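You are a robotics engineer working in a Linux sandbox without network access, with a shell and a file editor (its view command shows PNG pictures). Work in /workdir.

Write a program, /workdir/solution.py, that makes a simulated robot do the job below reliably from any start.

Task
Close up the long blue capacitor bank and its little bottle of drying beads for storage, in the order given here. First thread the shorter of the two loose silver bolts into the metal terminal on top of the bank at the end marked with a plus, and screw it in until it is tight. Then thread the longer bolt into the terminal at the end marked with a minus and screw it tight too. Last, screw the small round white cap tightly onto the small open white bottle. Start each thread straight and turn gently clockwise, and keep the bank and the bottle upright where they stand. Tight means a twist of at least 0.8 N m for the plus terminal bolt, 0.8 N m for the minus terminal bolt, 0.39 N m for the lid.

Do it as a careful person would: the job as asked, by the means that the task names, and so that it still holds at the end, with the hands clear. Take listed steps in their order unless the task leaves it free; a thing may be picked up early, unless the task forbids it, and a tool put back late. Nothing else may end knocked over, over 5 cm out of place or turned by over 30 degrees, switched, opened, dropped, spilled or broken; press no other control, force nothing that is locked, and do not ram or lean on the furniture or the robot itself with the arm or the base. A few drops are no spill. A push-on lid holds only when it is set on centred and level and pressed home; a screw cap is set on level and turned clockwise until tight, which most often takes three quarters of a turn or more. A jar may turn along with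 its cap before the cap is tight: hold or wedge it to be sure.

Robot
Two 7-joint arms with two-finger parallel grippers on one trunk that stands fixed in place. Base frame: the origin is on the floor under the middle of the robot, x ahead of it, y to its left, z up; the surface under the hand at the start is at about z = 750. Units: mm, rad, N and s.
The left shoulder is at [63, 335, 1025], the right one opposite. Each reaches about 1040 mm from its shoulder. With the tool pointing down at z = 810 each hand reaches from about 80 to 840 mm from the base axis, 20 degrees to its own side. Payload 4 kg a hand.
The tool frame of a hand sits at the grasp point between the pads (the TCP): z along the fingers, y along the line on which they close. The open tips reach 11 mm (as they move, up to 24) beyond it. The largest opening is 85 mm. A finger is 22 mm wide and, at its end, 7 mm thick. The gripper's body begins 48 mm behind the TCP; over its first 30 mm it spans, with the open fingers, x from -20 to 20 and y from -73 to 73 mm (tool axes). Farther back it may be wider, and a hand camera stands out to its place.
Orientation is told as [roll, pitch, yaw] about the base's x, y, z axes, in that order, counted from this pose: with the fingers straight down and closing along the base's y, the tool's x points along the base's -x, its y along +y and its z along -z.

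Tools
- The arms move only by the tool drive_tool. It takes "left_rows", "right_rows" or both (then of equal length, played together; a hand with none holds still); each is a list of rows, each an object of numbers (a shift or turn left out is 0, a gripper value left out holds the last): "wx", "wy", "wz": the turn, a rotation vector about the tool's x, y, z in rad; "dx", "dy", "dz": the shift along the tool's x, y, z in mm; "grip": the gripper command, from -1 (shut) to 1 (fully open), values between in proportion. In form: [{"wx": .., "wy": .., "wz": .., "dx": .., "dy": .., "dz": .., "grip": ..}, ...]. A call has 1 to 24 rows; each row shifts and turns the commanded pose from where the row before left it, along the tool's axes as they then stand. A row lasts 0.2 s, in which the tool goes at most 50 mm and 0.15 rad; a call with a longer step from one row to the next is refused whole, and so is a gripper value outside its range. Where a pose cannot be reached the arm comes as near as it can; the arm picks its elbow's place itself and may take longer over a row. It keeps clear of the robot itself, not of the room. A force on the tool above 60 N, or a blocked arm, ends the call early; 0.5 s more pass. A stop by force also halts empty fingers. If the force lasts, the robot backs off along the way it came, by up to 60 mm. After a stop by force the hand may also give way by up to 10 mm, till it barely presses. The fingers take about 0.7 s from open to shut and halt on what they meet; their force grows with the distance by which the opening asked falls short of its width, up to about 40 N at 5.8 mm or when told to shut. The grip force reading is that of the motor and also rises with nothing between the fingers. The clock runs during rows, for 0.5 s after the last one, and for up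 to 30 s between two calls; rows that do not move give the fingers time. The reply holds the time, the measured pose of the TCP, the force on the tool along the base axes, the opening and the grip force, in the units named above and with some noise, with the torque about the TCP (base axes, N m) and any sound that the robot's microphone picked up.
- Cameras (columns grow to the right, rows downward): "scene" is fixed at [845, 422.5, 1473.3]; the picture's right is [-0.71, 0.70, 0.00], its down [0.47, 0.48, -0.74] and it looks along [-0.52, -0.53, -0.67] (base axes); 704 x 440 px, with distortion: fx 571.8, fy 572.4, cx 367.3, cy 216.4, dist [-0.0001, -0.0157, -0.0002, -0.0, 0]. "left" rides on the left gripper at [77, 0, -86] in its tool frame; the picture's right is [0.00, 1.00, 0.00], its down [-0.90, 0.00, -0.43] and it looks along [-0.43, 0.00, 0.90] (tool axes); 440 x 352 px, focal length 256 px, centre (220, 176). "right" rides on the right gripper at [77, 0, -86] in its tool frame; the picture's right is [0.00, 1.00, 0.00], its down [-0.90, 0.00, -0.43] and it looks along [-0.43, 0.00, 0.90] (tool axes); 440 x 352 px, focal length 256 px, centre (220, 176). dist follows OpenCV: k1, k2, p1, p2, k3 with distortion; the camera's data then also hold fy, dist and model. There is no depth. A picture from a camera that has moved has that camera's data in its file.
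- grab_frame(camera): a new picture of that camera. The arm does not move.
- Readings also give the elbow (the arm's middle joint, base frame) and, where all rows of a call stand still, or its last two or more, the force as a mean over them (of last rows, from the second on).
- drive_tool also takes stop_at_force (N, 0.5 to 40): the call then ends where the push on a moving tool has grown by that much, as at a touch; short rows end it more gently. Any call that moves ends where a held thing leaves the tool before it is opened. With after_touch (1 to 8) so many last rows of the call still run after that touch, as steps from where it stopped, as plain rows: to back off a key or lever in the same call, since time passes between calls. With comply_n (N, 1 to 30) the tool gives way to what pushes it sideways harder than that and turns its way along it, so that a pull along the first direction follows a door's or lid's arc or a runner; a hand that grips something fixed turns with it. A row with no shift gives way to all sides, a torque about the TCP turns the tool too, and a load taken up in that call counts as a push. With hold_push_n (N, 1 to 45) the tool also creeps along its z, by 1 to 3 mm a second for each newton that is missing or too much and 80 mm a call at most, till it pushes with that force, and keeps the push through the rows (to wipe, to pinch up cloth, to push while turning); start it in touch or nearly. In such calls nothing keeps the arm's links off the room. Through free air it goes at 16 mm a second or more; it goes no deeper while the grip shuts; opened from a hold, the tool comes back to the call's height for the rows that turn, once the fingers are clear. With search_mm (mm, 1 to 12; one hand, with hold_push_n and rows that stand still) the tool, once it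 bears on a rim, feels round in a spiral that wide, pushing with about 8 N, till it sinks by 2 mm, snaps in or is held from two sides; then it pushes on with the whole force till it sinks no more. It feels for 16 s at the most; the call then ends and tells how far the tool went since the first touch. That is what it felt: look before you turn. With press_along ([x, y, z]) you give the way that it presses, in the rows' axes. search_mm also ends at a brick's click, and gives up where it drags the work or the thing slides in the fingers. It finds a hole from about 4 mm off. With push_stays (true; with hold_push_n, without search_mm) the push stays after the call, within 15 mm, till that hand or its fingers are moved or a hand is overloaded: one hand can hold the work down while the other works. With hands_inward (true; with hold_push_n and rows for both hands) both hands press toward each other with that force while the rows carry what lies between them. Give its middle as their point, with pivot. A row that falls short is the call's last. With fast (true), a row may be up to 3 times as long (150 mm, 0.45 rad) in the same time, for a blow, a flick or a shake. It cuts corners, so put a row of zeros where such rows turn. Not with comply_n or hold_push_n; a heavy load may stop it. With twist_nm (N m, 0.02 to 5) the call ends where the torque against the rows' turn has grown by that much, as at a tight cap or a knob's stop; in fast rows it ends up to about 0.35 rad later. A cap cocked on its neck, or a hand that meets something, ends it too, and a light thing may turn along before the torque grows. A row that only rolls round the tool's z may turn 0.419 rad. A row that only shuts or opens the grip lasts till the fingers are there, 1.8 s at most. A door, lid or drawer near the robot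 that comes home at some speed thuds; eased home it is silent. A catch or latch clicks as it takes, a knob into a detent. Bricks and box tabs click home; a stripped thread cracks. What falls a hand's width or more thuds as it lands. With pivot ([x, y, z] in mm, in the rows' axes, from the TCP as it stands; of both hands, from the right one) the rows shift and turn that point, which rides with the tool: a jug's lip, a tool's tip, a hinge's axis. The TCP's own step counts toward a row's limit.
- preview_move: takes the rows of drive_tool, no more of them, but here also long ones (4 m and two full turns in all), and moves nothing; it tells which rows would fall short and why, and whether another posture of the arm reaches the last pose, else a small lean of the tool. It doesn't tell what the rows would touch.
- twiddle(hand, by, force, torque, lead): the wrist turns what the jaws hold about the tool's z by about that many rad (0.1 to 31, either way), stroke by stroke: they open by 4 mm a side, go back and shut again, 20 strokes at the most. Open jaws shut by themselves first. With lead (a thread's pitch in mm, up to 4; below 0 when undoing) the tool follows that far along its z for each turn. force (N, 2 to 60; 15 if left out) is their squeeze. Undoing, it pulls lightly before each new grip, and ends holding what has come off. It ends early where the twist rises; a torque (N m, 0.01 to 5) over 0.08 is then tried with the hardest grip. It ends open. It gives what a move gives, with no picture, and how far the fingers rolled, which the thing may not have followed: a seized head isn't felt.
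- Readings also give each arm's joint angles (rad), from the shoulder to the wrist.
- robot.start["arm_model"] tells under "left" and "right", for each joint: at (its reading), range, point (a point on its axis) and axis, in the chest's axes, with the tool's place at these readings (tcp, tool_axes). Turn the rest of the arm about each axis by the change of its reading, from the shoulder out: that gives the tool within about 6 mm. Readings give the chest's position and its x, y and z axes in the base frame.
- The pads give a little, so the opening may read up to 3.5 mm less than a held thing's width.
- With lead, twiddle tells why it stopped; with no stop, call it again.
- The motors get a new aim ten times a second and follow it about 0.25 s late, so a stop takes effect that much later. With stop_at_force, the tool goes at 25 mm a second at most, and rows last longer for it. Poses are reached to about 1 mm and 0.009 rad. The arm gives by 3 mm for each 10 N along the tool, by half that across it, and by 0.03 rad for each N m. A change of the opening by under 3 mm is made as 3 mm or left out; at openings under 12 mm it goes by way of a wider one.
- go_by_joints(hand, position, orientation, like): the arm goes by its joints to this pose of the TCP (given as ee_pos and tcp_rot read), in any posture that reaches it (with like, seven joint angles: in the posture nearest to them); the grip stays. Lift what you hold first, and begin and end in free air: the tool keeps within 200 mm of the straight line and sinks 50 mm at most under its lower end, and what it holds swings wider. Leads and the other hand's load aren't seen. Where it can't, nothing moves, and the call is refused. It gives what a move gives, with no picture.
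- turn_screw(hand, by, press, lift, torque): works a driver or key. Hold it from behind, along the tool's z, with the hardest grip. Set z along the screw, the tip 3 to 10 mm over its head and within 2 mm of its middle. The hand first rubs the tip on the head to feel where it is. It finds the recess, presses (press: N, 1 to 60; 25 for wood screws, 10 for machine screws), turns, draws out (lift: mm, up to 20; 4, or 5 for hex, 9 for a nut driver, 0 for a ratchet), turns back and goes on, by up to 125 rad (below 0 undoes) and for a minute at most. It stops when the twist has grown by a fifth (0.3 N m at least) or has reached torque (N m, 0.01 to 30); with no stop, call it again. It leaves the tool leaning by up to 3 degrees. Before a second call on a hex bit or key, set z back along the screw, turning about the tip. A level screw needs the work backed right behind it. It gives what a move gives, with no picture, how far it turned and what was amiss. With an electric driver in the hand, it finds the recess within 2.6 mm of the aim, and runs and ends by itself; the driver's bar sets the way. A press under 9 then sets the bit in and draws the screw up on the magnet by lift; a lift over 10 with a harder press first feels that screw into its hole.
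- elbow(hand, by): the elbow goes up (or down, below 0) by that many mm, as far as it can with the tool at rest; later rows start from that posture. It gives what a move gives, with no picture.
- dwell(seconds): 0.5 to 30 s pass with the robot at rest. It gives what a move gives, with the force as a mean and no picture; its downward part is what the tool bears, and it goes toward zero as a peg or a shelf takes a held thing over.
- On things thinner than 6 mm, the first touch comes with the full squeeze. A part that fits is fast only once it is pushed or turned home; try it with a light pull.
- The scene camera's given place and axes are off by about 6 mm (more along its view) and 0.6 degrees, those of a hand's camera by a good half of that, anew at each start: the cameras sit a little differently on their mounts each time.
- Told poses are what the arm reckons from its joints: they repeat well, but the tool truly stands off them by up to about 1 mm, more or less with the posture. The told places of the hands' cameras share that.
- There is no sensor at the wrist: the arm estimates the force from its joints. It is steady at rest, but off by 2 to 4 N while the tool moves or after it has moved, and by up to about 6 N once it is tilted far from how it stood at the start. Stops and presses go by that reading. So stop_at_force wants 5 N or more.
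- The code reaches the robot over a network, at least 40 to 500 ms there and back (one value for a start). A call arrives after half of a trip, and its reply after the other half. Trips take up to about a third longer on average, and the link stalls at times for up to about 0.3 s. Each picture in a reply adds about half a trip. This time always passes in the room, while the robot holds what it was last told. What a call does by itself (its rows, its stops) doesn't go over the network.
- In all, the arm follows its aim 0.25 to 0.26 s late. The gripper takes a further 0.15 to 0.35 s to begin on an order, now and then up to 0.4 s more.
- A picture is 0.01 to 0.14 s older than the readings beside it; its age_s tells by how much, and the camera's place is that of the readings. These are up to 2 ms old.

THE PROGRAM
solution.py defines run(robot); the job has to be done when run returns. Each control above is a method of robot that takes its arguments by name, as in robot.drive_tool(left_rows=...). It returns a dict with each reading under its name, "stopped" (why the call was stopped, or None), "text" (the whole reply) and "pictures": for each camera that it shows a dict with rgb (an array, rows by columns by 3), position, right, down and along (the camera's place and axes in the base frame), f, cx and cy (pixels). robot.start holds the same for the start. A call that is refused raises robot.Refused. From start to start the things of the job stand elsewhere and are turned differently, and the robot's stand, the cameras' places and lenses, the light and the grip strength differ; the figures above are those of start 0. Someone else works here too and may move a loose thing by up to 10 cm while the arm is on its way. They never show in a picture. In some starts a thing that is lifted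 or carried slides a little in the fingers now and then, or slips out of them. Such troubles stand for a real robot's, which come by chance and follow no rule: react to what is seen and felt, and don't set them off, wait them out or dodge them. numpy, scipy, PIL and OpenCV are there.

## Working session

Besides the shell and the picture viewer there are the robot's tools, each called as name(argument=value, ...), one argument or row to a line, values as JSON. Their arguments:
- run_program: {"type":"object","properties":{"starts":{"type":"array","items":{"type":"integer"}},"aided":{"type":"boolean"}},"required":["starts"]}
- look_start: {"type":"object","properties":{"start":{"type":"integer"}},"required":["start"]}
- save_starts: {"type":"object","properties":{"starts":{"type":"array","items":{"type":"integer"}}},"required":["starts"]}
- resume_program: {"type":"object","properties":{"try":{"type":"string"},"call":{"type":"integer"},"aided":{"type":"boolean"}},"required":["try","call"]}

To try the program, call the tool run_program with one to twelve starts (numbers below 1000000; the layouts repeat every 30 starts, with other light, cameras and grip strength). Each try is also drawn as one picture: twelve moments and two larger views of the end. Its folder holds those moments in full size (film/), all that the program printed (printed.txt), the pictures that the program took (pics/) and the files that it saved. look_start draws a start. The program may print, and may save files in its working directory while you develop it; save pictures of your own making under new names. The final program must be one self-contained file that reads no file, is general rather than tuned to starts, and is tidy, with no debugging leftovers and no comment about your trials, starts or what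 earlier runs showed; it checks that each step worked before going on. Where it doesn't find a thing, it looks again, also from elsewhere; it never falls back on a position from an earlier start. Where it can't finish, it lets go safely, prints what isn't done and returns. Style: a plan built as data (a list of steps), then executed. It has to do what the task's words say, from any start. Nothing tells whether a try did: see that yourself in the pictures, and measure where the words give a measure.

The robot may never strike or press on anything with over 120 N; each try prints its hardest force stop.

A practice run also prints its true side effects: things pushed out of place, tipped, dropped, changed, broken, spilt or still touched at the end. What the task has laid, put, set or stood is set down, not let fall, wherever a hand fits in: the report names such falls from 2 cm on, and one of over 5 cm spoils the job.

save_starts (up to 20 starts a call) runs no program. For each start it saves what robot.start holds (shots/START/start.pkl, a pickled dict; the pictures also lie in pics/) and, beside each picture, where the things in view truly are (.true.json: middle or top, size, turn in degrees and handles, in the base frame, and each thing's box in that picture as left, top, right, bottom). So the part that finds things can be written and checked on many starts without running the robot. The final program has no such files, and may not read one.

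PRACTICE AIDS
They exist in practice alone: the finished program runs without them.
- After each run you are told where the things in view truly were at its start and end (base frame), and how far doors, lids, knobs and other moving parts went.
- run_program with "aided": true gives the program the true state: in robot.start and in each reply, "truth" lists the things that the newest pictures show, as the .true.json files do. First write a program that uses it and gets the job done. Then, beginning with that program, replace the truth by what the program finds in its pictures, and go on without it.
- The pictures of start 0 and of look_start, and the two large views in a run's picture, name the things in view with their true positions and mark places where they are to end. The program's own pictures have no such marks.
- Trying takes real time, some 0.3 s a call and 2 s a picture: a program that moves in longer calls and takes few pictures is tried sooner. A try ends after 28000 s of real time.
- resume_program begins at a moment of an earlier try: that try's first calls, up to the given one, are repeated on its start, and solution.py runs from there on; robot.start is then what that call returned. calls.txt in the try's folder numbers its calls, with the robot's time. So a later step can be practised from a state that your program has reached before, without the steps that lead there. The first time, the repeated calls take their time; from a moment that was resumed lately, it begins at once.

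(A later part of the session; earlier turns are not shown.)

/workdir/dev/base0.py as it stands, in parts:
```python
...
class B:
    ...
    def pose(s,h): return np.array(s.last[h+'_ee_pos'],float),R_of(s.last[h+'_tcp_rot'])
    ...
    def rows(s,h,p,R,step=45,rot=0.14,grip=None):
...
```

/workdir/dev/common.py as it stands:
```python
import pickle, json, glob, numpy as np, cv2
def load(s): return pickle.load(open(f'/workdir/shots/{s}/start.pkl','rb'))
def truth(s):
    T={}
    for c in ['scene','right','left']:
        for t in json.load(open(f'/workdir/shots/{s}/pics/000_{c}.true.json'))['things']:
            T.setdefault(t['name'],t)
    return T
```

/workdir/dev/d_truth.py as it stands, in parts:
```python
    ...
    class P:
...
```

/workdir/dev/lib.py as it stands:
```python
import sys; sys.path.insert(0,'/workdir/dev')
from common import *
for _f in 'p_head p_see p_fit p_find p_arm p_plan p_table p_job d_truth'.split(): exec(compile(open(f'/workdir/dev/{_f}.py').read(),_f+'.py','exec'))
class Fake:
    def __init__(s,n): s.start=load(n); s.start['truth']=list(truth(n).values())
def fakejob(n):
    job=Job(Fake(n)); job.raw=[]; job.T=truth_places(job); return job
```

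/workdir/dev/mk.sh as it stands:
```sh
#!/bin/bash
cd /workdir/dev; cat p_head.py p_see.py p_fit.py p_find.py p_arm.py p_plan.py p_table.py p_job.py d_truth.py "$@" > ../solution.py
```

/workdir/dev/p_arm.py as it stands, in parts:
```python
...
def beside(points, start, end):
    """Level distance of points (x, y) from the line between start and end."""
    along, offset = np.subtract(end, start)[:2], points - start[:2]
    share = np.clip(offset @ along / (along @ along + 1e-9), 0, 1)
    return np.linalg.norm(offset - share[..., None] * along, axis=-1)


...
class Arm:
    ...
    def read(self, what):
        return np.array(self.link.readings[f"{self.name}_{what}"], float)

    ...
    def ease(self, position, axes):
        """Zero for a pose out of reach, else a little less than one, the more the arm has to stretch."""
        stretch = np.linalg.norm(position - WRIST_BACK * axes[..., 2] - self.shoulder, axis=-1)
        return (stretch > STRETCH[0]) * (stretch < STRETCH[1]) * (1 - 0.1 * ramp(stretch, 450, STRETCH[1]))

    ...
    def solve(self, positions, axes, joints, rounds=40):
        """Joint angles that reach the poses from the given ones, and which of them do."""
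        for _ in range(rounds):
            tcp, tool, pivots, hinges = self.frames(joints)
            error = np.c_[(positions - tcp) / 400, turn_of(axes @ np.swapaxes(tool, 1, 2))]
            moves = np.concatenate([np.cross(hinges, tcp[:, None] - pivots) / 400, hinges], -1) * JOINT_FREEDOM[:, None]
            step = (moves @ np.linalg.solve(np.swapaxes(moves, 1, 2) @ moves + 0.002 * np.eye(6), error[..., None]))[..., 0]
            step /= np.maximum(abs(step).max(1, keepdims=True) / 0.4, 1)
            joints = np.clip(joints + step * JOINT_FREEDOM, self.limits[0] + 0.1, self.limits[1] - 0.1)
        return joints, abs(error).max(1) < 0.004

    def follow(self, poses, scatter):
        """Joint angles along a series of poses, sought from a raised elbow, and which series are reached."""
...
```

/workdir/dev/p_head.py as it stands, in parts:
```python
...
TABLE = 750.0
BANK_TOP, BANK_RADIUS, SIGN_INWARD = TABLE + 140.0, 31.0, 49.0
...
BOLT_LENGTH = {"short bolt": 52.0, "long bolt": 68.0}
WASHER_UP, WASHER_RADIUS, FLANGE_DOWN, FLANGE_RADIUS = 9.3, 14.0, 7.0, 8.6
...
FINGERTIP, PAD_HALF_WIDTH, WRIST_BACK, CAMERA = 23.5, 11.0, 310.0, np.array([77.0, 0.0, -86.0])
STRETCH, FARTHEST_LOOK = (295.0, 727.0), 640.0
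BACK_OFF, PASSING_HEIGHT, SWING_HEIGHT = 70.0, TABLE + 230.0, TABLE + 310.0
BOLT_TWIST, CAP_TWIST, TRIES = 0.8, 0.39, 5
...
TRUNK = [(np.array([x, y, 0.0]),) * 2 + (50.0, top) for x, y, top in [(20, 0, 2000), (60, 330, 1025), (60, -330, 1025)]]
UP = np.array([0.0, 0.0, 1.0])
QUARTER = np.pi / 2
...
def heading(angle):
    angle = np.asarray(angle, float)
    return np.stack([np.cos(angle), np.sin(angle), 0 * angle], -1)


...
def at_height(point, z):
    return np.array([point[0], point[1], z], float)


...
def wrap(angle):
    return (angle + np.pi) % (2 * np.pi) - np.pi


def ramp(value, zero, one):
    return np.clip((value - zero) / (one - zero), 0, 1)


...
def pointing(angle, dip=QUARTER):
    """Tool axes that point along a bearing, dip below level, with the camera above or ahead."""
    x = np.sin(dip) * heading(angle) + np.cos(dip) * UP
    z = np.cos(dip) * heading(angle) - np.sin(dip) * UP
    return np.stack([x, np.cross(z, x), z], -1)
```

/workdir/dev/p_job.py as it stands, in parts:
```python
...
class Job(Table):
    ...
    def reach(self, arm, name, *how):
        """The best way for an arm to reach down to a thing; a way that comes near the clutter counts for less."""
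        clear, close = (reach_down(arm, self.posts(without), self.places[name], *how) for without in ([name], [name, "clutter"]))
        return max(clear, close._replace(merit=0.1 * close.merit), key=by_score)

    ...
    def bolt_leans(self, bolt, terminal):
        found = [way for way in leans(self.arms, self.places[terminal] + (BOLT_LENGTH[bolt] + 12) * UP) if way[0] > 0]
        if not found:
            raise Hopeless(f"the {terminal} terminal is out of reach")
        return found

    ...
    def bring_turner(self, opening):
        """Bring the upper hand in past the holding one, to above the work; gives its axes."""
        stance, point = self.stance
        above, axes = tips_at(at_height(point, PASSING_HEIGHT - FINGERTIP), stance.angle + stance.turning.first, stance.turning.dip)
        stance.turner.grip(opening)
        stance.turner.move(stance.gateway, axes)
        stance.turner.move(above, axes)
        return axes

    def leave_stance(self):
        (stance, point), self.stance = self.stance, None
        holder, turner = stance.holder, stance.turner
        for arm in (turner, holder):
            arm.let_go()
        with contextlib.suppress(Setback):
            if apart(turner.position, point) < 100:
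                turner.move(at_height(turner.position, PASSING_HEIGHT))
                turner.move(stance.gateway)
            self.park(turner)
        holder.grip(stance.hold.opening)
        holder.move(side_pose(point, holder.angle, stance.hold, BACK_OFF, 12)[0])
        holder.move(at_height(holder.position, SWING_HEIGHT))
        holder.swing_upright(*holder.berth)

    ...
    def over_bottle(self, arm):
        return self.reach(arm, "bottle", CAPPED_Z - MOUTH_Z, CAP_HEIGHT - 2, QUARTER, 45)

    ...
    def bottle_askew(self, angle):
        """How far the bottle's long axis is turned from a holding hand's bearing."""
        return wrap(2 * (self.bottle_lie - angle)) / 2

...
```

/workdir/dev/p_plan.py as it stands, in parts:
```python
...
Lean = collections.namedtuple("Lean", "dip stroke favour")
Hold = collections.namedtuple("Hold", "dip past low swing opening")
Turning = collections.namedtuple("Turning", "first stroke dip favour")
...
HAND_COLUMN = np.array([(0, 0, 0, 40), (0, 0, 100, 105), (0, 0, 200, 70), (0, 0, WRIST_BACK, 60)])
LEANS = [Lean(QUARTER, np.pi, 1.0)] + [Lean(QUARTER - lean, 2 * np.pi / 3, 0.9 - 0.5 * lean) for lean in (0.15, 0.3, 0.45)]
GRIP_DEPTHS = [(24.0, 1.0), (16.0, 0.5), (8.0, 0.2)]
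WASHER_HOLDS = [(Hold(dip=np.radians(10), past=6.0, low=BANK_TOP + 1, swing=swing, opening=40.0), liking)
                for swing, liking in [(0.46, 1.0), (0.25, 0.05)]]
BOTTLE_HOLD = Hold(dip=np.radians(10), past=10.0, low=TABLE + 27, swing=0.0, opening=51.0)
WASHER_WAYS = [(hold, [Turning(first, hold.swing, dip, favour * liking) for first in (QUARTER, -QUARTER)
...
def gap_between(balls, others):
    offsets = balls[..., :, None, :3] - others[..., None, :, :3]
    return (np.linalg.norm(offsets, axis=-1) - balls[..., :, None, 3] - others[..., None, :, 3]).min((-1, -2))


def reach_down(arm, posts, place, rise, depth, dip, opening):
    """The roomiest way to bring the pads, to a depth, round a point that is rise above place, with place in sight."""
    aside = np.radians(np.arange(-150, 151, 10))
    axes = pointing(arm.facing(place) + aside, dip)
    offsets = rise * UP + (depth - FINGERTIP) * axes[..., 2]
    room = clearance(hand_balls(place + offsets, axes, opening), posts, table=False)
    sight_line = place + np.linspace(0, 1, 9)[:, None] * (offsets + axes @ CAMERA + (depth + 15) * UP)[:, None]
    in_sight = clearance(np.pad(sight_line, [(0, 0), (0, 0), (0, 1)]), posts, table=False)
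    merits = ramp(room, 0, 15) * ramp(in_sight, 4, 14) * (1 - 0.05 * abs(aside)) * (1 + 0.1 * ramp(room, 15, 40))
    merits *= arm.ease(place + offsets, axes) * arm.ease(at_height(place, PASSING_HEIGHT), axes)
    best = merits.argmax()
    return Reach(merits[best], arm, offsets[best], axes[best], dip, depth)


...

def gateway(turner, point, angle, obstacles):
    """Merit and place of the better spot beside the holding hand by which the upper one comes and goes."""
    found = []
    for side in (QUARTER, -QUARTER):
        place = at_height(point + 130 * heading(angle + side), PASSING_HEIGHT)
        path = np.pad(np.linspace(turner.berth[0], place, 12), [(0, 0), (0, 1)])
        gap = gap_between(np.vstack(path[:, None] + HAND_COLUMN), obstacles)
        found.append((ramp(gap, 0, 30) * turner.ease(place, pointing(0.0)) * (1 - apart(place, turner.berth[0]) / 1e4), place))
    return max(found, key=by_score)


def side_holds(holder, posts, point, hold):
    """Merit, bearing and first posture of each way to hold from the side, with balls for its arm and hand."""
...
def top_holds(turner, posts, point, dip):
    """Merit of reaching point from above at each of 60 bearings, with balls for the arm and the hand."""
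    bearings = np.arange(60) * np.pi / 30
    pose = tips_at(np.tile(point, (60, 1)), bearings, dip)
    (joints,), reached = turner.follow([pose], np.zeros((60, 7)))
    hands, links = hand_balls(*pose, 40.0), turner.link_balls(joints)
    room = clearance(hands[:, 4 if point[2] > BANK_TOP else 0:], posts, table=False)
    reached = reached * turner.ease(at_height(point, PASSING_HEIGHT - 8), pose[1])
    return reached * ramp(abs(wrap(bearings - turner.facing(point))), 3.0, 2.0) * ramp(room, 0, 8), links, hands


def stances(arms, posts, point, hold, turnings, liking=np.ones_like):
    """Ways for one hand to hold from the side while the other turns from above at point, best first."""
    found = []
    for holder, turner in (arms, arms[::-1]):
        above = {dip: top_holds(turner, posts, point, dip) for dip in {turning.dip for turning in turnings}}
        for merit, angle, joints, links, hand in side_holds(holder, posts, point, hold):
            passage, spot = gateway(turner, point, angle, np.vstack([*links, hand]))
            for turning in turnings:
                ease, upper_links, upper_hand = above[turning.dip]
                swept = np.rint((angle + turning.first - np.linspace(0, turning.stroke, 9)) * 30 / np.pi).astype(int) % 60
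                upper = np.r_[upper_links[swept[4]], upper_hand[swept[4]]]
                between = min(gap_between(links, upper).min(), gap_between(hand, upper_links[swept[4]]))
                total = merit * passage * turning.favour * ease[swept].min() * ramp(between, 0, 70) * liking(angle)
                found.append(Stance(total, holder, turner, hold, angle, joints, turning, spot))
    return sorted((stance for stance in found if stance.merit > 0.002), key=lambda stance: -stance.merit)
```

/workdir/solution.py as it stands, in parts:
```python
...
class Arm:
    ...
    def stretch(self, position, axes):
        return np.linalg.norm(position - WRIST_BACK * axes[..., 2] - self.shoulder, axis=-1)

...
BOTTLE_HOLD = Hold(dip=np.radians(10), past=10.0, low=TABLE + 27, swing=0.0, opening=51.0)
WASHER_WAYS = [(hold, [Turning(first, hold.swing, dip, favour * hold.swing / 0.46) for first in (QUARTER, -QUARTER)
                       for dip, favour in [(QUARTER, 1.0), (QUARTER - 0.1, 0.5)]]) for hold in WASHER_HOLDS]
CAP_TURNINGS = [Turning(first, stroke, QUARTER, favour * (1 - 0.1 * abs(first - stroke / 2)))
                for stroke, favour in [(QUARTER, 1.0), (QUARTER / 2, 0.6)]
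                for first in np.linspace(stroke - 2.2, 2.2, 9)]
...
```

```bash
        holder, turner, axes, idle = stance.holder, stance.turner, stance.turner.axes, 0.0

        def gauge():
            return (2 * turner.twist(mouth) - holder.twist(mouth)) / 3 - idle

        def regrip():
            turner.grip(44)
            turner.move(at_height(mouth, turner.position[2]), axes, within=0.7)
            turner.take("cap", 2 * CAP_RADIUS)

        idle = np.mean(self.turn_stepwise({turner: mouth}, gauge, 6))
        for _ in range(round(6 * np.pi / stance.turning.stroke)):
            regrip()
            stopped = turner.drive(turner.rows_about(mouth, stance.turning.stroke, step=0.1) + [{}], hold_push_n=6, twist_nm=0.3)
            st(turner, f"  cap tw {gauge():.2f} {holder.opening} {yaws(self, turner)[3:]}")  #D
            if stopped or gauge() > 0.3:
                regrip()
                if peak(self.turn_stepwise({turner: mouth}, gauge, 14, 1.45 * CAP_TWIST)) > 1.15 * CAP_TWIST:
                    break
        else:
            raise Setback("the cap does not get tight")
        self.square_bottle()
        self.leave_stance()

    def square_bottle(self):
        """Turn the bottle back by its cap if it went round in the holding hand, whose opening tells by how much."""
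        stance, (long, short) = self.stance[0], BOTTLE_AXES
        before = self.bottle_askew(stance.angle)
        askew = np.arcsin(np.sqrt(ramp(((stance.holder.opening + 0.7) / 2) ** 2, short ** 2, long ** 2)))
        turned = (np.copysign(askew * (askew > 0.25), before) - before + 2.4) % np.pi - 2.4
        stance.holder.grip(stance.hold.opening)
        if abs(turned) > 0.25:
            stance.turner.drive(stance.turner.rows_about(self.places["bottle"], turned, step=0.05) + [{}])
        say("  bottle turned", np.degrees(turned), yaws(self, stance.turner)[3:])  #D

    def back_off(self):
        """After a setback: put back what is carried, let go, and bring both hands clear."""
        for arm in self.arms:
            if arm.still_holds():
                with contextlib.suppress(Setback):
                    self.put_back(arm)
            arm.let_go()
        if self.stance:
            with contextlib.suppress(Setback):
                self.leave_stance()
        for arm in sorted(self.arms, key=lambda arm: arm.position[2], reverse=True):
            with contextlib.suppress(Setback):
                self.park(arm)


Step = collections.namedtuple("Step", "stage words action things", defaults=[()])

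PLAN = [
    Step("search", "look over the table", Job.survey),
    Step("search", "find the cap", Job.find_cap),
    Step("left camera", "calibrate the left camera", Job.calibrate, ("left",)),
    Step("right camera", "calibrate the right camera", Job.calibrate, ("right",)),
    Step("search", "find the bank", Job.find_bank),
    Step("signs", "read the signs on the bank", Job.read_signs),
    Step("search", "find the bottle", Job.find_bottle),
    Step("search", "find the long bolt", Job.find_bolt, ("long bolt",)),
    Step("search", "find the short bolt", Job.find_bolt, ("short bolt",)),
    Step("search", "note what else is on the table", Job.find_clutter),
    Step("plus", "pick up the short bolt", Job.pick_bolt, ("short bolt", "plus")),
    Step("plus", "thread the short bolt into the plus terminal", Job.start_bolt, ("short bolt", "plus")),
    Step("plus", "screw the short bolt in", Job.run_down, ("short bolt", "plus")),
    Step("plus", "tighten the short bolt", Job.tighten_bolt, ("short bolt", "plus")),
    Step("minus", "pick up the long bolt", Job.pick_bolt, ("long bolt", "minus")),
    Step("minus", "thread the long bolt into the minus terminal", Job.start_bolt, ("long bolt", "minus")),
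    Step("minus", "screw the long bolt in", Job.run_down, ("long bolt", "minus")),
    Step("minus", "tighten the long bolt", Job.tighten_bolt, ("long bolt", "minus")),
    Step("cap", "pick up the cap", Job.pick_cap),
    Step("cap", "set the cap on the bottle", Job.set_cap),
    Step("cap", "take hold of the bottle", Job.hold_bottle),
    Step("cap", "screw the cap tight", Job.screw_cap),
]


def run(robot):
    """Work through the plan; a setback calls for a new search and for the steps of its own stage again."""
    job, done, setbacks = Job(robot), set(), collections.Counter()
    hook(job, robot)  #D
    while len(done) < len(PLAN):
        step = next(step for step in PLAN if step not in done)
        say("STEP", job.link.readings["t"], step.words)  #D
        try:
            step.action(job, *step.things)
            done.add(step)
        except Setback as trouble:
            print(f"Could not {step.words}: {trouble}.")
            say("SETBACK", trouble)  #D
            job.back_off()
            setbacks[step] += 1
            if setbacks[step] == TRIES or isinstance(trouble, Hopeless):
                left = [other.words for other in PLAN[PLAN.index(step):] if other not in done]
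                print(f"Not done: {'; '.join(left)}.")
                return
            done -= {other for other in PLAN if other.stage in ("search", step.stage)}
    print("Both bolts and the cap are screwed on.")
E
sed -i 's/p_plan.py p_job.py/p_plan.py p_table.py p_job.py/' mk.sh; sed -i "s/p_plan p_job/p_plan p_table p_job/" lib.py; python --version; cat t2.py
```

```text
Python 3.13.15
from lib import *
import time
p=np.array([0,0,809.])
H=hand_balls(*side_pose(p,0.,BOTTLE_HOLD),30.)
print([ (d,round(float(gap_between(H[4:],hand_balls(*tips_at(p,np.radians(d)),42.)[4:])))) for d in range(0,181,10)])
def one(n):
    try: job=fakejob(n)
    except KeyError as e: return f'{n} missing'
    out=[]; t0=time.time()
    for name,bolt in (('plus','short bolt'),('minus','long bolt'),('bottle',None)):
        p=job.places[name]
        if bolt:
            job.mounted[bolt]=name
            S=job.options(at_height(p,BANK_TOP+1),[bolt],WASHER_WAYS)
        else:
            bt=np.radians(job.T['silica gel bottle']['yaw'])
            lik=lambda a: 0.4+0.6*ramp(abs(wrap(2*(bt-a+0.7))/2),1.05,0.8)
            S=stances(job.arms,job.posts(['bottle','cap'])+TRUNK,at_height(p,809),BOTTLE_HOLD,CAP_TURNINGS,lik)
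        if not S: out.append(f'{name} {p[:2].round()} NONE'); continue
        s=S[0]; out.append(' '.join(map(str,(name[:2],'%.2f'%s.merit,s.holder.name[0],round(np.degrees(wrap(s.angle))),np.degrees(s.turning[:3]).round().astype(int)))))
    return f'{n} '+' | '.join(out)+f' lie {round(np.degrees(wrap(2*(bt-s.angle))/2))} {job.places["bottle"][:2]} %.0fs'%(time.time()-t0)
import multiprocessing as mp
with mp.Pool(2) as P: print('\n'.join(P.map(one,range(30))))
```

```bash
cd /workdir/dev; cat > t2.py <<'E'
from lib import *
import time
def one(n):
    try: job=fakejob(n)
    except KeyError as e: return f'{n} missing'
    out=[]; t0=time.time()
    def opts(point,without,ways,liking=np.ones_like):
        posts=job.posts(without)+TRUNK
        return sorted([s for h,t in ways for s in stances(job.arms,posts,point,h,t,liking)],key=by_score,reverse=True)
    def show(S):
        if not S: return 'NONE'
        s=S[0]; return ' '.join(map(str,('%.2f'%s.merit,s.holder.name[0],round(np.degrees(wrap(s.angle))),np.degrees(s.turning[:3]).round().astype(int).tolist())))
    for name,bolt in (('plus','short bolt'),('minus','long bolt')):
        p=job.places[name]
        try:
            flange=BOLT_LENGTH[bolt]-FLANGE_DOWN
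            ways=[(m*l*r.merit,r,lean) for m,arm,lean in job.bolt_leans(bolt,name) for d,l in GRIP_DEPTHS for r in [job.reach(arm,bolt,flange-WASHER_UP,d,lean.dip,34)]]
            m,r,lean=max(ways,key=by_score); b=max(job.bolt_leans(bolt,name),key=by_score)
            out.append(f'pick {m:.2f} {r.arm.name[0]} dip{np.degrees(r.dip):.0f} d{r.depth:.0f} run {b[1].name[0]}{np.degrees(b[2].dip):.0f}')
        except Hopeless: out.append('HOPELESS')
        job.mounted[bolt]=name
        out.append(show(opts(at_height(p,BANK_TOP+1),[bolt],WASHER_WAYS)))
    job.bottle_lie=np.radians(job.T['silica gel bottle']['yaw'])
    ways=[(r.merit*job.over_bottle(a).merit,r) for a in job.arms for r in [job.reach(a,'cap',0,10,QUARTER,48)]]
    m,r=max(ways,key=by_score); out.append(f'cap {m:.2f} {r.arm.name[0]}')
    job.mounted['cap']='bottle'
    S=opts(at_height(job.places['bottle'],809),['bottle','cap'],[(BOTTLE_HOLD,CAP_TURNINGS)],lambda a:0.2+0.8*ramp(abs(job.bottle_askew(a-0.44)),1.05,0.7))
    out.append(show(S)+(f' ask {np.degrees(job.bottle_askew(S[0].angle)):.0f}' if S else ''))
    return f'{n} '+' | '.join(out)+' %.0fs'%(time.time()-t0)
import multiprocessing as mp
with mp.Pool(2) as P: print('\n'.join(P.map(one,range(30))))
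E
OMP_NUM_THREADS=1 python t2.py
```

```text
0 pick 1.03 r dip90 d24 run r90 | 0.69 l 12 [90, 26, 90] | pick 1.02 l dip90 d24 run l90 | 0.79 l -90 [90, 26, 90] | cap 0.52 l | 0.05 r -6 [100, 45, 90] ask -26 4s
1 pick 0.61 r dip64 d24 run r90 | 0.65 r 102 [-90, 26, 90] | pick 0.68 l dip64 d24 run l90 | 0.83 l -84 [90, 26, 90] | cap 0.88 l | 0.42 r 54 [45, 90, 90] ask 12 4s
2 pick 0.58 l dip64 d24 run l90 | 0.87 r 12 [-90, 26, 90] | pick 0.94 r dip90 d24 run r90 | 0.54 l -6 [90, 26, 90] | cap 1.07 l | 0.15 r 42 [45, 90, 90] ask 25 4s
3 pick 1.02 r dip90 d24 run r90 | 0.88 l -18 [90, 26, 90] | pick 0.79 l dip81 d24 run l81 | 0.38 r 18 [-90, 26, 84] | cap 1.16 l | 0.39 r 48 [45, 90, 90] ask -60 5s
4 pick 0.98 r dip90 d24 run l90 | 0.81 l -84 [90, 26, 90] | pick 1.05 r dip90 d24 run r90 | 0.88 l -24 [90, 26, 90] | cap 0.93 r | 0.36 r 108 [-16, 90, 90] ask -38 4s
5 pick 0.66 l dip64 d24 run l90 | 0.84 l -84 [90, 26, 90] | pick 1.08 r dip90 d24 run r90 | 0.19 r 96 [-90, 26, 84] | cap 0.96 r | 0.12 l -96 [126, 90, 90] ask 5 4s
6 pick 0.86 l dip90 d24 run l90 | 0.80 r 6 [-90, 26, 90] | pick 1.03 r dip90 d24 run r90 | 0.93 l -24 [90, 26, 90] | cap 1.20 l | 0.36 r 96 [-16, 90, 90] ask -31 4s
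7 pick 0.03 r dip64 d8 run r90 | 0.84 l -60 [90, 26, 90] | pick 1.00 r dip90 d24 run r90 | 0.79 l -102 [90, 26, 90] | cap 0.00 l | NONE 4s
8 pick 0.99 r dip90 d24 run l90 | 0.81 l -84 [90, 26, 90] | pick 0.96 r dip90 d24 run r90 | 0.57 l -6 [90, 26, 90] | cap 1.13 l | 0.39 r 66 [45, 90, 90] ask -62 4s
9 pick 1.07 r dip90 d24 run r90 | 0.60 l -12 [90, 26, 90] | pick 1.01 l dip90 d24 run l90 | 0.84 l -84 [90, 26, 90] | cap 1.15 l | 0.24 l -96 [126, 90, 90] ask 16 4s
10 pick 0.96 r dip90 d24 run r90 | 0.25 l 6 [90, 26, 90] | pick 0.72 r dip73 d24 run r90 | 0.87 l -84 [90, 26, 90] | cap 1.17 l | 0.40 r 66 [45, 90, 90] ask -38 4s
11 pick 0.97 r dip90 d24 run r90 | 0.02 l 6 [90, 14, 90] | pick 0.72 r dip73 d24 run r90 | 0.87 l -84 [90, 26, 90] | cap 1.18 l | 0.34 r 72 [25, 90, 90] ask -54 4s
12 pick 1.03 r dip90 d24 run r90 | 0.64 l 12 [90, 26, 90] | pick 1.06 l dip90 d24 run l90 | 0.83 l -84 [90, 26, 90] | cap 1.15 l | 0.38 r 48 [45, 90, 90] ask -65 4s
13 pick 0.96 r dip90 d24 run r90 | 0.80 l -96 [90, 26, 90] | pick 0.12 r dip64 d16 run r90 | 0.85 l -66 [90, 26, 90] | cap 1.08 l | 0.23 r -30 [45, 90, 90] ask -27 4s
14 pick 0.64 l dip64 d24 run r90 | 0.87 l -84 [90, 26, 90] | pick 1.10 r dip90 d24 run r90 | 0.10 l -24 [90, 26, 90] | cap 1.21 l | 0.33 r 84 [25, 90, 90] ask 20 5s
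15 pick 1.03 r dip90 d24 run l90 | 0.85 l -84 [90, 26, 90] | pick 1.02 r dip90 d24 run r90 | 0.53 l 0 [90, 26, 90] | cap 1.21 l | 0.16 r 48 [45, 90, 90] ask -72 5s
16 missing
17 pick 1.01 r dip90 d24 run r90 | 0.85 l -72 [90, 26, 90] | pick 0.96 r dip90 d24 run r90 | 0.43 l -6 [90, 26, 90] | cap 1.18 l | 0.37 r 96 [-16, 90, 90] ask -49 4s
18 pick 0.90 l dip90 d24 run l90 | 0.82 r 12 [-90, 26, 90] | pick 0.99 r dip90 d24 run r90 | 0.90 l -18 [90, 26, 90] | cap 1.21 l | 0.44 r 66 [45, 90, 90] ask -36 5s
19 missing
20 pick 0.97 r dip90 d24 run l90 | 0.82 l -72 [90, 26, 90] | pick 1.00 r dip90 d24 run r90 | 0.77 l -18 [90, 26, 90] | cap 1.19 l | 0.41 r 54 [45, 90, 90] ask -62 5s
21 pick 1.03 r dip90 d24 run r90 | 0.61 l 6 [90, 26, 90] | pick 0.98 l dip90 d24 run l90 | 0.83 l -84 [90, 26, 90] | cap 1.17 l | 0.40 r 84 [4, 90, 90] ask -47 5s
22 pick 0.27 l dip64 d16 run l90 | 0.87 l -102 [90, 26, 90] | pick 0.69 r dip64 d24 run r90 | NONE | cap 1.17 l | 0.27 r 126 [-36, 90, 90] ask 4 4s
23 pick 1.05 r dip90 d24 run r90 | 0.62 l -12 [90, 26, 90] | pick 0.99 r dip90 d24 run l90 | 0.84 l -72 [90, 26, 90] | cap 1.21 l | 0.35 r 42 [45, 90, 90] ask -61 4s
24 pick 1.04 r dip90 d24 run r90 | 0.80 l -18 [90, 26, 90] | pick 0.81 r dip81 d24 run r81 | 0.41 l -54 [90, 26, 84] | cap 1.15 l | 0.38 r 84 [25, 90, 90] ask 14 5s
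25 pick 1.02 r dip90 d24 run l90 | 0.87 l -84 [90, 26, 90] | pick 1.07 r dip90 d24 run r90 | 0.38 l -24 [90, 26, 90] | cap 0.00 l | 0.23 r 96 [25, 90, 90] ask 21 4s
26 pick 1.06 r dip90 d24 run r90 | 0.65 l -6 [90, 26, 90] | pick 1.04 l dip90 d24 run l90 | 0.84 l -84 [90, 26, 90] | cap 1.21 l | 0.08 r 84 [25, 90, 90] ask 56 4s
27 missing
28 pick 1.03 r dip90 d24 run r90 | 0.53 l 0 [90, 26, 90] | pick 0.99 l dip90 d24 run l90 | 0.83 l -90 [90, 26, 90] | cap 1.21 l | 0.08 r 84 [25, 90, 90] ask 69 4s
29 pick 0.98 r dip90 d24 run r90 | 0.89 l -84 [90, 26, 90] | pick 0.75 r dip81 d24 run r90 | 0.03 l -18 [90, 14, 90] | cap 1.15 l | 0.28 r 0 [45, 90, 90] ask 15 4s
```

```bash
cd /workdir/dev; cat > t13.py <<'E'
from lib import *
import matplotlib
E
cat > t13.py <<'E'
from lib import *
img=np.full((3*420,4*330,3),255,np.uint8)
for k,n in enumerate([0,1,2,5,7,13,14,22,25,26,28,29]):
    job=fakejob(n); P=job.places; ox,oy=(k%4)*330,(k//4)*420
    f=lambda p:(int(ox+20+p[0]*0.33),int(oy+210-p[1]*0.33))
    cv2.line(img,f(P['plus']),f(P['minus']),(255,150,150),int(62*0.33))
    for nm,r,c in (('short bolt',14,(0,0,0)),('long bolt',14,(0,0,255)),('cap',15,(0,150,0)),('bottle',20,(200,0,200))): cv2.circle(img,f(P[nm]),int(r*0.33)+1,c,-1)
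    cv2.putText(img,'+',f(P['plus']),0,0.5,(0,0,0),2); cv2.putText(img,str(n),(ox+100,oy+20),0,0.7,(0,0,0),2)
    for a in job.arms: cv2.circle(img,f(a.shoulder),16,(120,120,120),-1)
    cv2.rectangle(img,(ox,oy),(ox+330,oy+420),(200,200,200))
    print(n,{nm:(P[nm][:2].round().astype(int).tolist(),round(float(beside(P[nm][:2],P['plus'],P['minus'])-31))) for nm in ('short bolt','long bolt','cap','bottle')},P['plus'][:2].round(),P['minus'][:2].round())
cv2.imwrite('t.png',img)
E
python t13.py
```

```text
0 {'short bolt': ([380, -130], 172), 'long bolt': ([380, 30], 133), 'cap': ([370, 170], 138), 'bottle': ([533, 185], 42)} [ 608. -204.] [529. 112.]
1 {'short bolt': ([380, -130], 50), 'long bolt': ([380, 30], 42), 'cap': ([370, 170], 65), 'bottle': ([455, 327], 182)} [ 465. -211.] [448. 115.]
2 {'short bolt': ([430, -130], 50), 'long bolt': ([430, 30], 89), 'cap': ([420, 170], 133), 'bottle': ([547, 227], 84)} [575. 115.] [ 496. -201.]
5 {'short bolt': ([330, -180], 59), 'long bolt': ([330, -20], 119), 'cap': ([320, 120], 181), 'bottle': ([259, 183], 265)} [513.  31.] [ 391. -272.]
7 {'short bolt': ([380, -230], 24), 'long bolt': ([380, -70], 74), 'cap': ([370, 70], 214), 'bottle': ([303, 324], 473)} [ 672. -155.] [ 347. -178.]
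13 {'short bolt': ([380, -280], 71), 'long bolt': ([380, -120], 27), 'cap': ([370, 20], 167), 'bottle': ([306, 13], 163)} [ 342. -177.] [ 668. -183.]
14 {'short bolt': ([330, -230], 61), 'long bolt': ([330, -70], 116), 'cap': ([320, 70], 174), 'bottle': ([396, 302], 305)} [506. -15.] [ 395. -322.]
22 {'short bolt': ([330, -180], 37), 'long bolt': ([330, -20], 50), 'cap': ([320, 120], 103), 'bottle': ([399, 238], 181)} [416.  27.] [ 387. -298.]
25 {'short bolt': ([330, -180], 115), 'long bolt': ([330, -20], 118), 'cap': ([320, 120], 165), 'bottle': ([309, 406], 403)} [480.   7.] [ 474. -319.]
26 {'short bolt': ([330, -130], 153), 'long bolt': ([330, 30], 122), 'cap': ([320, 170], 163), 'bottle': ([348, 341], 279)} [ 542. -259.] [480.  61.]
28 {'short bolt': ([380, -180], 178), 'long bolt': ([380, -20], 134), 'cap': ([370, 120], 153), 'bottle': ([348, 330], 315)} [ 625. -274.] [535.  39.]
29 {'short bolt': ([380, -230], 98), 'long bolt': ([380, -70], 62), 'cap': ([370, 70], 111), 'bottle': ([306, 142], 208)} [467. -34.] [ 541. -352.]
```

View /workdir/dev/t.png

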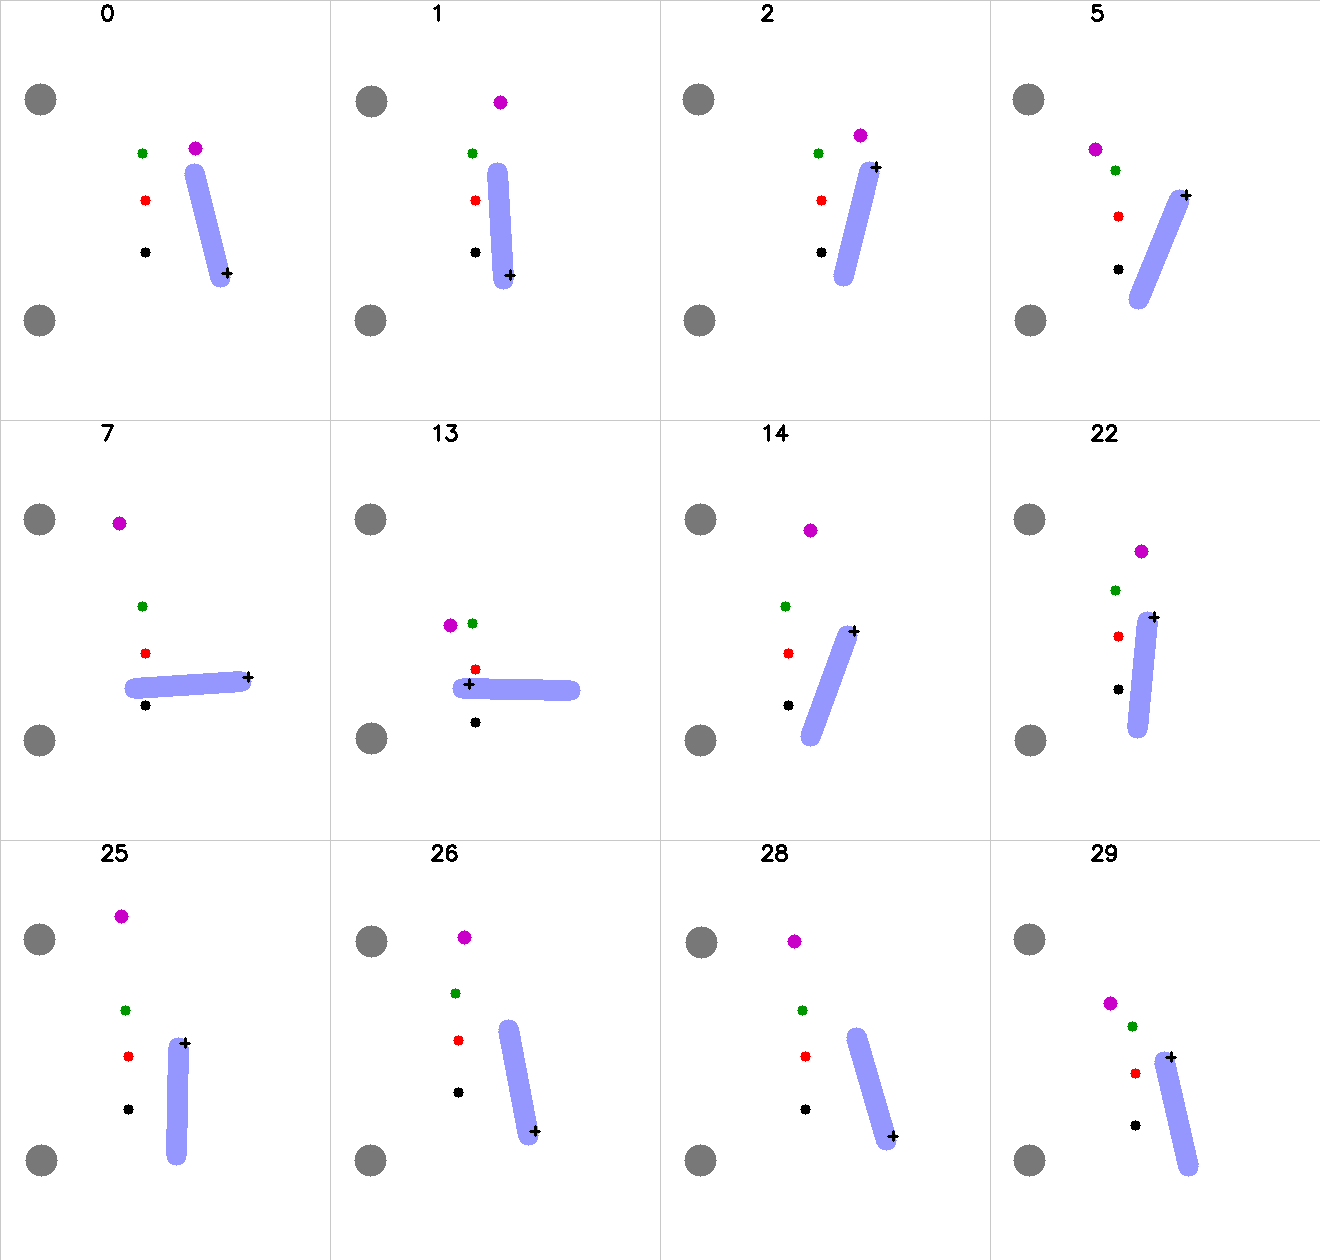

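```bash
cd /workdir/dev; cat > t14.py <<'E'
from lib import *
job=fakejob(7); a=job.arms[0]; print(a.limits.round(2))
for x in (240,260,280,300,320):
    p=np.array([[x,324,834.]]); ax=pointing(np.array([0.]))
    (j,),ok=a.follow([(p,ax)],np.zeros((1,7))); print(x,np.linalg.norm(p[0]+310*UP-a.shoulder).round(),j.round(2),ok)
for n,name,bolt in ((22,'minus','long bolt'),(29,'minus','long bolt'),(14,'minus','long bolt'),(5,'minus','long bolt'),(11,'plus','short bolt')):
    job=fakejob(n); job.mounted={'short bolt':'plus',bolt:name}; point=at_height(job.places[name],891); posts=job.posts([bolt])+TRUNK
    hold,turnings=WASHER_WAYS[0]; rows=[]
    for holder,turner in (job.arms,job.arms[::-1]):
        above={dip:top_holds(turner,posts,point,dip) for dip in {t.dip for t in turnings}}
        for merit,angle,joints,links,hand in side_holds(holder,posts,point,hold):
            ps,spot=gateway(turner,point,angle,np.vstack([*links,hand]))
            for t in turnings:
                ease,ul,uh=above[t.dip]; sw=np.rint((angle+t.first-np.linspace(0,t.stroke,9))*30/np.pi).astype(int)%60
                upper=np.r_[ul[sw[4]],uh[sw[4]]]; between=min(gap_between(links,upper).min(),gap_between(hand,ul[sw[4]]))
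                rows.append((merit*t.favour*ease[sw].min()*ramp(between,0,70),holder.name,round(np.degrees(angle)),round(np.degrees(t.first)),round(merit,2),round(ease[sw].min(),2),round(between),round(ps,2),spot[:2].round().tolist()))
    print(n,point[:2].round()); [print('  ',np.round(r[0],2),*r[1:]) for r in sorted(rows,reverse=True)[:5]]
E
OMP_NUM_THREADS=1 python t14.py
```

```text
[[-3.05 -2.2  -3.05  0.03 -3.05 -2.04 -3.05]
 [ 3.05  2.2   3.05  2.53  3.05  2.04  3.05]]
240 217.0 [[ 0.02  0.13 -0.    2.43  0.    0.4  -0.03]] [False]
260 234.0 [[ 0.02  0.18 -0.    2.43  0.    0.4  -0.02]] [False]
280 251.0 [[ 0.02  0.23 -0.    2.43  0.    0.4  -0.02]] [False]
300 269.0 [[ 0.02  0.27 -0.    2.43  0.    0.42 -0.02]] [False]
320 287.0 [[ 0.02  0.3  -0.    2.39  0.    0.45 -0.02]] [ True]
22 [ 387. -298.]
   0.0 right 108 90 0.29 0.0 67 0.0 [264.0, -338.0]
   0.0 right 108 90 0.29 0.0 50 0.0 [264.0, -338.0]
   0.0 right 108 -90 0.29 0.0 79 0.0 [264.0, -338.0]
   0.0 right 108 -90 0.29 0.0 67 0.0 [264.0, -338.0]
   0.0 right 102 90 0.57 0.0 67 0.0 [260.0, -325.0]
29 [ 541. -352.]
   0.01 left 348 90 0.01 0.97 75 0.95 [513.0, -479.0]
   0.01 left 348 90 0.01 0.97 75 0.95 [513.0, -479.0]
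   0.01 left 348 -90 0.01 0.81 75 0.95 [513.0, -479.0]
   0.01 left 348 -90 0.01 0.81 75 0.95 [513.0, -479.0]
   0.01 left 348 90 0.01 0.97 73 0.95 [513.0, -479.0]
14 [ 395. -322.]
   0.11 left 336 90 0.11 1.0 75 0.98 [342.0, -441.0]
   0.06 left 336 -90 0.11 0.55 75 0.98 [342.0, -441.0]
   0.05 left 336 90 0.11 1.0 72 0.98 [342.0, -441.0]
   0.03 left 336 -90 0.11 0.55 79 0.98 [342.0, -441.0]
   0.0 right 102 90 0.44 0.0 39 0.0 [268.0, -349.0]
5 [ 391. -272.]
   0.22 right 96 -90 0.5 0.9 79 0.83 [261.0, -285.0]
   0.19 right 90 -90 0.42 0.9 79 0.83 [261.0, -272.0]
   0.18 right 90 -90 0.41 0.9 79 0.83 [261.0, -272.0]
   0.17 right 96 -90 0.38 0.9 79 0.83 [261.0, -285.0]
   0.16 right 90 -90 0.35 0.9 79 0.83 [261.0, -272.0]
11 [ 700. -277.]
   0.0 right 90 90 0.11 0.0 98 0.0 [570.0, -277.0]
   0.0 right 90 90 0.11 0.0 96 0.0 [570.0, -277.0]
   0.0 right 90 -90 0.11 0.0 98 0.0 [570.0, -277.0]
   0.0 right 90 -90 0.11 0.0 96 0.0 [570.0, -277.0]
   0.0 right 84 90 0.57 0.0 98 0.0 [570.0, -263.0]
```

```bash
cd /workdir/dev; cat > ed.py <<'E'
def edit(name, *pairs):
    s=open(name).read()
    for a,b in pairs:
        assert s.count(a)==1,(name,a,s.count(a))
        s=s.replace(a,b)
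    open(name,'w').write(s)
E
python - <<'E'
from ed import edit
edit('p_head.py',('(295.0, 727.0)','(258.0, 728.0)'),('BACK_OFF, PASSING_HEIGHT, SWING_HEIGHT = 70.0, TABLE + 230.0, TABLE + 310.0','BACK_OFF, SWING_HEIGHT = 70.0, TABLE + 310.0'))
edit('p_arm.py',('self.limits[0] + 0.1, self.limits[1] - 0.1','self.limits[0] + 0.04, self.limits[1] - 0.04'),
('''"""Zero for a pose out of reach, else a little less than one, the more the arm has to stretch."""''','''"""Zero for a pose out of reach, else about one: less if the arm has to stretch or fold far."""'''),
('''(stretch > STRETCH[0]) * (stretch < STRETCH[1]) *''','''ramp(stretch, STRETCH[0], 300) * (stretch < STRETCH[1]) *'''))
edit('p_plan.py',('"dip past low swing opening"','"dip past low swing opening passing"'),
('swing=swing, opening=40.0)','swing=swing, opening=40.0, passing=TABLE + 200)'),('opening=51.0)','opening=51.0, passing=TABLE + 230)'),
('(0.15, 0.3, 0.45)','(0.15, 0.3, 0.45, 0.6)'),
('arm.ease(at_height(place, PASSING_HEIGHT), axes)','arm.ease(at_height(place, TABLE + 230), axes)'),
('''def gateway(turner, point, angle, obstacles):''','''def gateway(turner, point, angle, height, obstacles):'''),
('heading(angle + side), PASSING_HEIGHT)','heading(angle + side), height)'),
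('''    reached = reached * turner.ease(at_height(point, PASSING_HEIGHT - 8), pose[1])
''','''    reached = reached * turner.ease(at_height(point, max(point[2], TABLE + 160)), pose[1])
'''),
('gateway(turner, point, angle, np.vstack([*links, hand]))','gateway(turner, point, angle, hold.passing, np.vstack([*links, hand, [*(point + 45 * UP), 20]]))'))
edit('p_job.py',('at_height(point, PASSING_HEIGHT - FINGERTIP)','at_height(point, stance.hold.passing - FINGERTIP)'),('at_height(turner.position, PASSING_HEIGHT)','at_height(turner.position, stance.hold.passing)'))
E
OMP_NUM_THREADS=1 python t2.py
```

```text
0 pick 1.03 r dip90 d24 run r90 | 0.70 l 12 [90, 26, 90] | pick 1.02 l dip90 d24 run l90 | 0.80 l -90 [90, 26, 90] | cap 0.52 l | 0.05 r -6 [100, 45, 90] ask -26 4s
1 pick 0.61 r dip64 d24 run r90 | 0.66 r 102 [-90, 26, 90] | pick 0.68 l dip64 d24 run l90 | 0.84 l -84 [90, 26, 90] | cap 0.88 l | 0.42 r 54 [45, 90, 90] ask 12 4s
2 pick 0.60 l dip56 d24 run l90 | 0.88 r 12 [-90, 26, 90] | pick 0.94 r dip90 d24 run r90 | 0.63 r 102 [-90, 26, 90] | cap 1.08 l | 0.15 r 42 [45, 90, 90] ask 25 4s
3 pick 1.02 r dip90 d24 run r90 | 0.89 l -18 [90, 26, 90] | pick 0.79 l dip81 d24 run l81 | 0.80 r 12 [-90, 26, 90] | cap 1.16 l | 0.39 r 48 [45, 90, 90] ask -60 5s
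4 pick 0.98 r dip90 d24 run l90 | 0.82 l -84 [90, 26, 90] | pick 1.05 r dip90 d24 run r90 | 0.89 l -24 [90, 26, 90] | cap 0.93 r | 0.36 r 108 [-16, 90, 90] ask -38 4s
5 pick 0.66 l dip64 d24 run l90 | 0.86 l -84 [90, 26, 90] | pick 1.08 r dip90 d24 run r90 | 0.51 r 102 [-90, 26, 90] | cap 0.96 r | 0.12 l -96 [126, 90, 90] ask 5 4s
6 pick 0.86 l dip90 d24 run l90 | 0.81 l -60 [90, 26, 90] | pick 1.03 r dip90 d24 run r90 | 0.94 l -24 [90, 26, 90] | cap 1.20 l | 0.36 r 96 [-16, 90, 90] ask -31 4s
7 pick 0.24 r dip56 d24 run r90 | 0.85 l -60 [90, 26, 90] | pick 1.00 r dip90 d24 run r90 | 0.79 l -102 [90, 26, 90] | cap 0.39 l | 0.19 r 138 [-36, 90, 90] ask 19 4s
8 pick 0.99 r dip90 d24 run l90 | 0.82 l -84 [90, 26, 90] | pick 0.96 r dip90 d24 run r90 | 0.58 l -6 [90, 26, 90] | cap 1.13 l | 0.39 r 66 [45, 90, 90] ask -62 4s
9 pick 1.07 r dip90 d24 run r90 | 0.61 l -12 [90, 26, 90] | pick 1.01 l dip90 d24 run l90 | 0.85 l -84 [90, 26, 90] | cap 1.15 l | 0.24 l -96 [126, 90, 90] ask 16 4s
10 pick 0.96 r dip90 d24 run r90 | 0.25 l 6 [90, 26, 90] | pick 0.72 r dip73 d24 run r90 | 0.88 l -84 [90, 26, 90] | cap 1.17 l | 0.40 r 66 [45, 90, 90] ask -38 4s
11 pick 0.97 r dip90 d24 run r90 | 0.02 l 6 [90, 14, 90] | pick 0.72 r dip73 d24 run r90 | 0.88 l -84 [90, 26, 90] | cap 1.18 l | 0.34 r 72 [25, 90, 90] ask -54 4s
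12 pick 1.03 r dip90 d24 run r90 | 0.65 l 12 [90, 26, 90] | pick 1.06 l dip90 d24 run l90 | 0.84 l -84 [90, 26, 90] | cap 1.15 l | 0.38 r 48 [45, 90, 90] ask -65 5s
13 pick 0.96 r dip90 d24 run r90 | 0.80 l -96 [90, 26, 90] | pick 0.32 r dip56 d24 run r90 | 0.87 l -66 [90, 26, 90] | cap 1.08 l | 0.23 r -30 [45, 90, 90] ask -27 4s
14 pick 0.64 l dip64 d24 run r90 | 0.88 l -84 [90, 26, 90] | pick 1.10 r dip90 d24 run r90 | 0.10 l -24 [90, 26, 90] | cap 1.21 l | 0.33 r 84 [25, 90, 90] ask 20 4s
15 pick 1.03 r dip90 d24 run l90 | 0.86 l -84 [90, 26, 90] | pick 1.02 r dip90 d24 run r90 | 0.46 l 6 [90, 26, 90] | cap 1.21 l | 0.16 r 48 [45, 90, 90] ask -72 4s
16 missing
17 pick 1.01 r dip90 d24 run r90 | 0.87 l -72 [90, 26, 90] | pick 0.97 r dip90 d24 run r90 | 0.43 l -6 [90, 26, 90] | cap 1.18 l | 0.37 r 96 [-16, 90, 90] ask -49 4s
18 pick 0.90 l dip90 d24 run l90 | 0.83 r 12 [-90, 26, 90] | pick 0.99 r dip90 d24 run r90 | 0.91 l -18 [90, 26, 90] | cap 1.21 l | 0.44 r 66 [45, 90, 90] ask -36 5s
19 missing
20 pick 0.97 r dip90 d24 run l90 | 0.83 l -72 [90, 26, 90] | pick 1.00 r dip90 d24 run r90 | 0.78 l -18 [90, 26, 90] | cap 1.19 l | 0.41 r 54 [45, 90, 90] ask -62 5s
21 pick 1.03 r dip90 d24 run r90 | 0.62 l 6 [90, 26, 90] | pick 0.98 l dip90 d24 run l90 | 0.84 l -84 [90, 26, 90] | cap 1.17 l | 0.40 r 84 [4, 90, 90] ask -47 4s
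22 pick 0.56 l dip56 d24 run l90 | 0.88 l -102 [90, 26, 90] | pick 0.68 r dip64 d24 run r90 | 0.25 r 90 [-90, 26, 84] | cap 1.17 l | 0.27 r 126 [-36, 90, 90] ask 4 4s
23 pick 1.05 r dip90 d24 run r90 | 0.63 l -12 [90, 26, 90] | pick 0.99 r dip90 d24 run l90 | 0.86 l -72 [90, 26, 90] | cap 1.21 l | 0.35 r 42 [45, 90, 90] ask -61 4s
24 pick 1.04 r dip90 d24 run r90 | 0.81 l -18 [90, 26, 90] | pick 0.81 r dip81 d24 run r81 | 0.81 l -54 [90, 26, 90] | cap 1.15 l | 0.38 r 84 [25, 90, 90] ask 14 4s
25 pick 1.02 r dip90 d24 run l90 | 0.88 l -84 [90, 26, 90] | pick 1.07 r dip90 d24 run r90 | 0.39 l -24 [90, 26, 90] | cap 0.82 l | 0.19 r 96 [25, 90, 90] ask 21 4s
26 pick 1.06 r dip90 d24 run r90 | 0.66 l -6 [90, 26, 90] | pick 1.04 l dip90 d24 run l90 | 0.86 l -84 [90, 26, 90] | cap 1.21 l | 0.08 r 84 [25, 90, 90] ask 56 4s
27 missing
28 pick 1.03 r dip90 d24 run r90 | 0.51 l 6 [90, 26, 90] | pick 0.99 l dip90 d24 run l90 | 0.84 l -90 [90, 26, 90] | cap 1.21 l | 0.08 r 84 [25, 90, 90] ask 69 5s
29 pick 0.98 r dip90 d24 run r90 | 0.91 l -84 [90, 26, 90] | pick 0.75 r dip81 d24 run r90 | 0.03 l -18 [90, 14, 90] | cap 1.15 l | 0.28 r 0 [45, 90, 90] ask 15 4s
```

```bash
cd /workdir/dev; python - <<'E'
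from ed import edit
edit('p_plan.py',('[(0.46, 1.0), (0.25, 0.05)]','[(0.46, 1.0), (0.37, 0.2), (0.25, 0.04)]'))
E
OMP_NUM_THREADS=1 python t2.py | grep -E '^(10|11|14|22|29) '; ./mk.sh; python -c "import ast;ast.parse(open('../solution.py').read())"; wc -l ../solution.py
```

```text
10 pick 0.96 r dip90 d24 run r90 | 0.25 l 6 [90, 26, 90] | pick 0.72 r dip73 d24 run r90 | 0.88 l -84 [90, 26, 90] | cap 1.17 l | 0.40 r 66 [45, 90, 90] ask -38 6s
11 pick 0.97 r dip90 d24 run r90 | 0.01 l 6 [90, 14, 90] | pick 0.72 r dip73 d24 run r90 | 0.88 l -84 [90, 26, 90] | cap 1.18 l | 0.34 r 72 [25, 90, 90] ask -54 6s
14 pick 0.64 l dip64 d24 run r90 | 0.88 l -84 [90, 26, 90] | pick 1.10 r dip90 d24 run r90 | 0.10 l -24 [90, 26, 90] | cap 1.21 l | 0.33 r 84 [25, 90, 90] ask 20 6s
22 pick 0.56 l dip56 d24 run l90 | 0.88 l -102 [90, 26, 90] | pick 0.68 r dip64 d24 run r90 | 0.25 r 90 [-90, 26, 84] | cap 1.17 l | 0.27 r 126 [-36, 90, 90] ask 4 6s
29 pick 0.98 r dip90 d24 run r90 | 0.91 l -84 [90, 26, 90] | pick 0.75 r dip81 d24 run r90 | 0.04 l -12 [90, 21, 90] | cap 1.15 l | 0.28 r 0 [45, 90, 90] ask 15 6s
1371 ../solution.py
```

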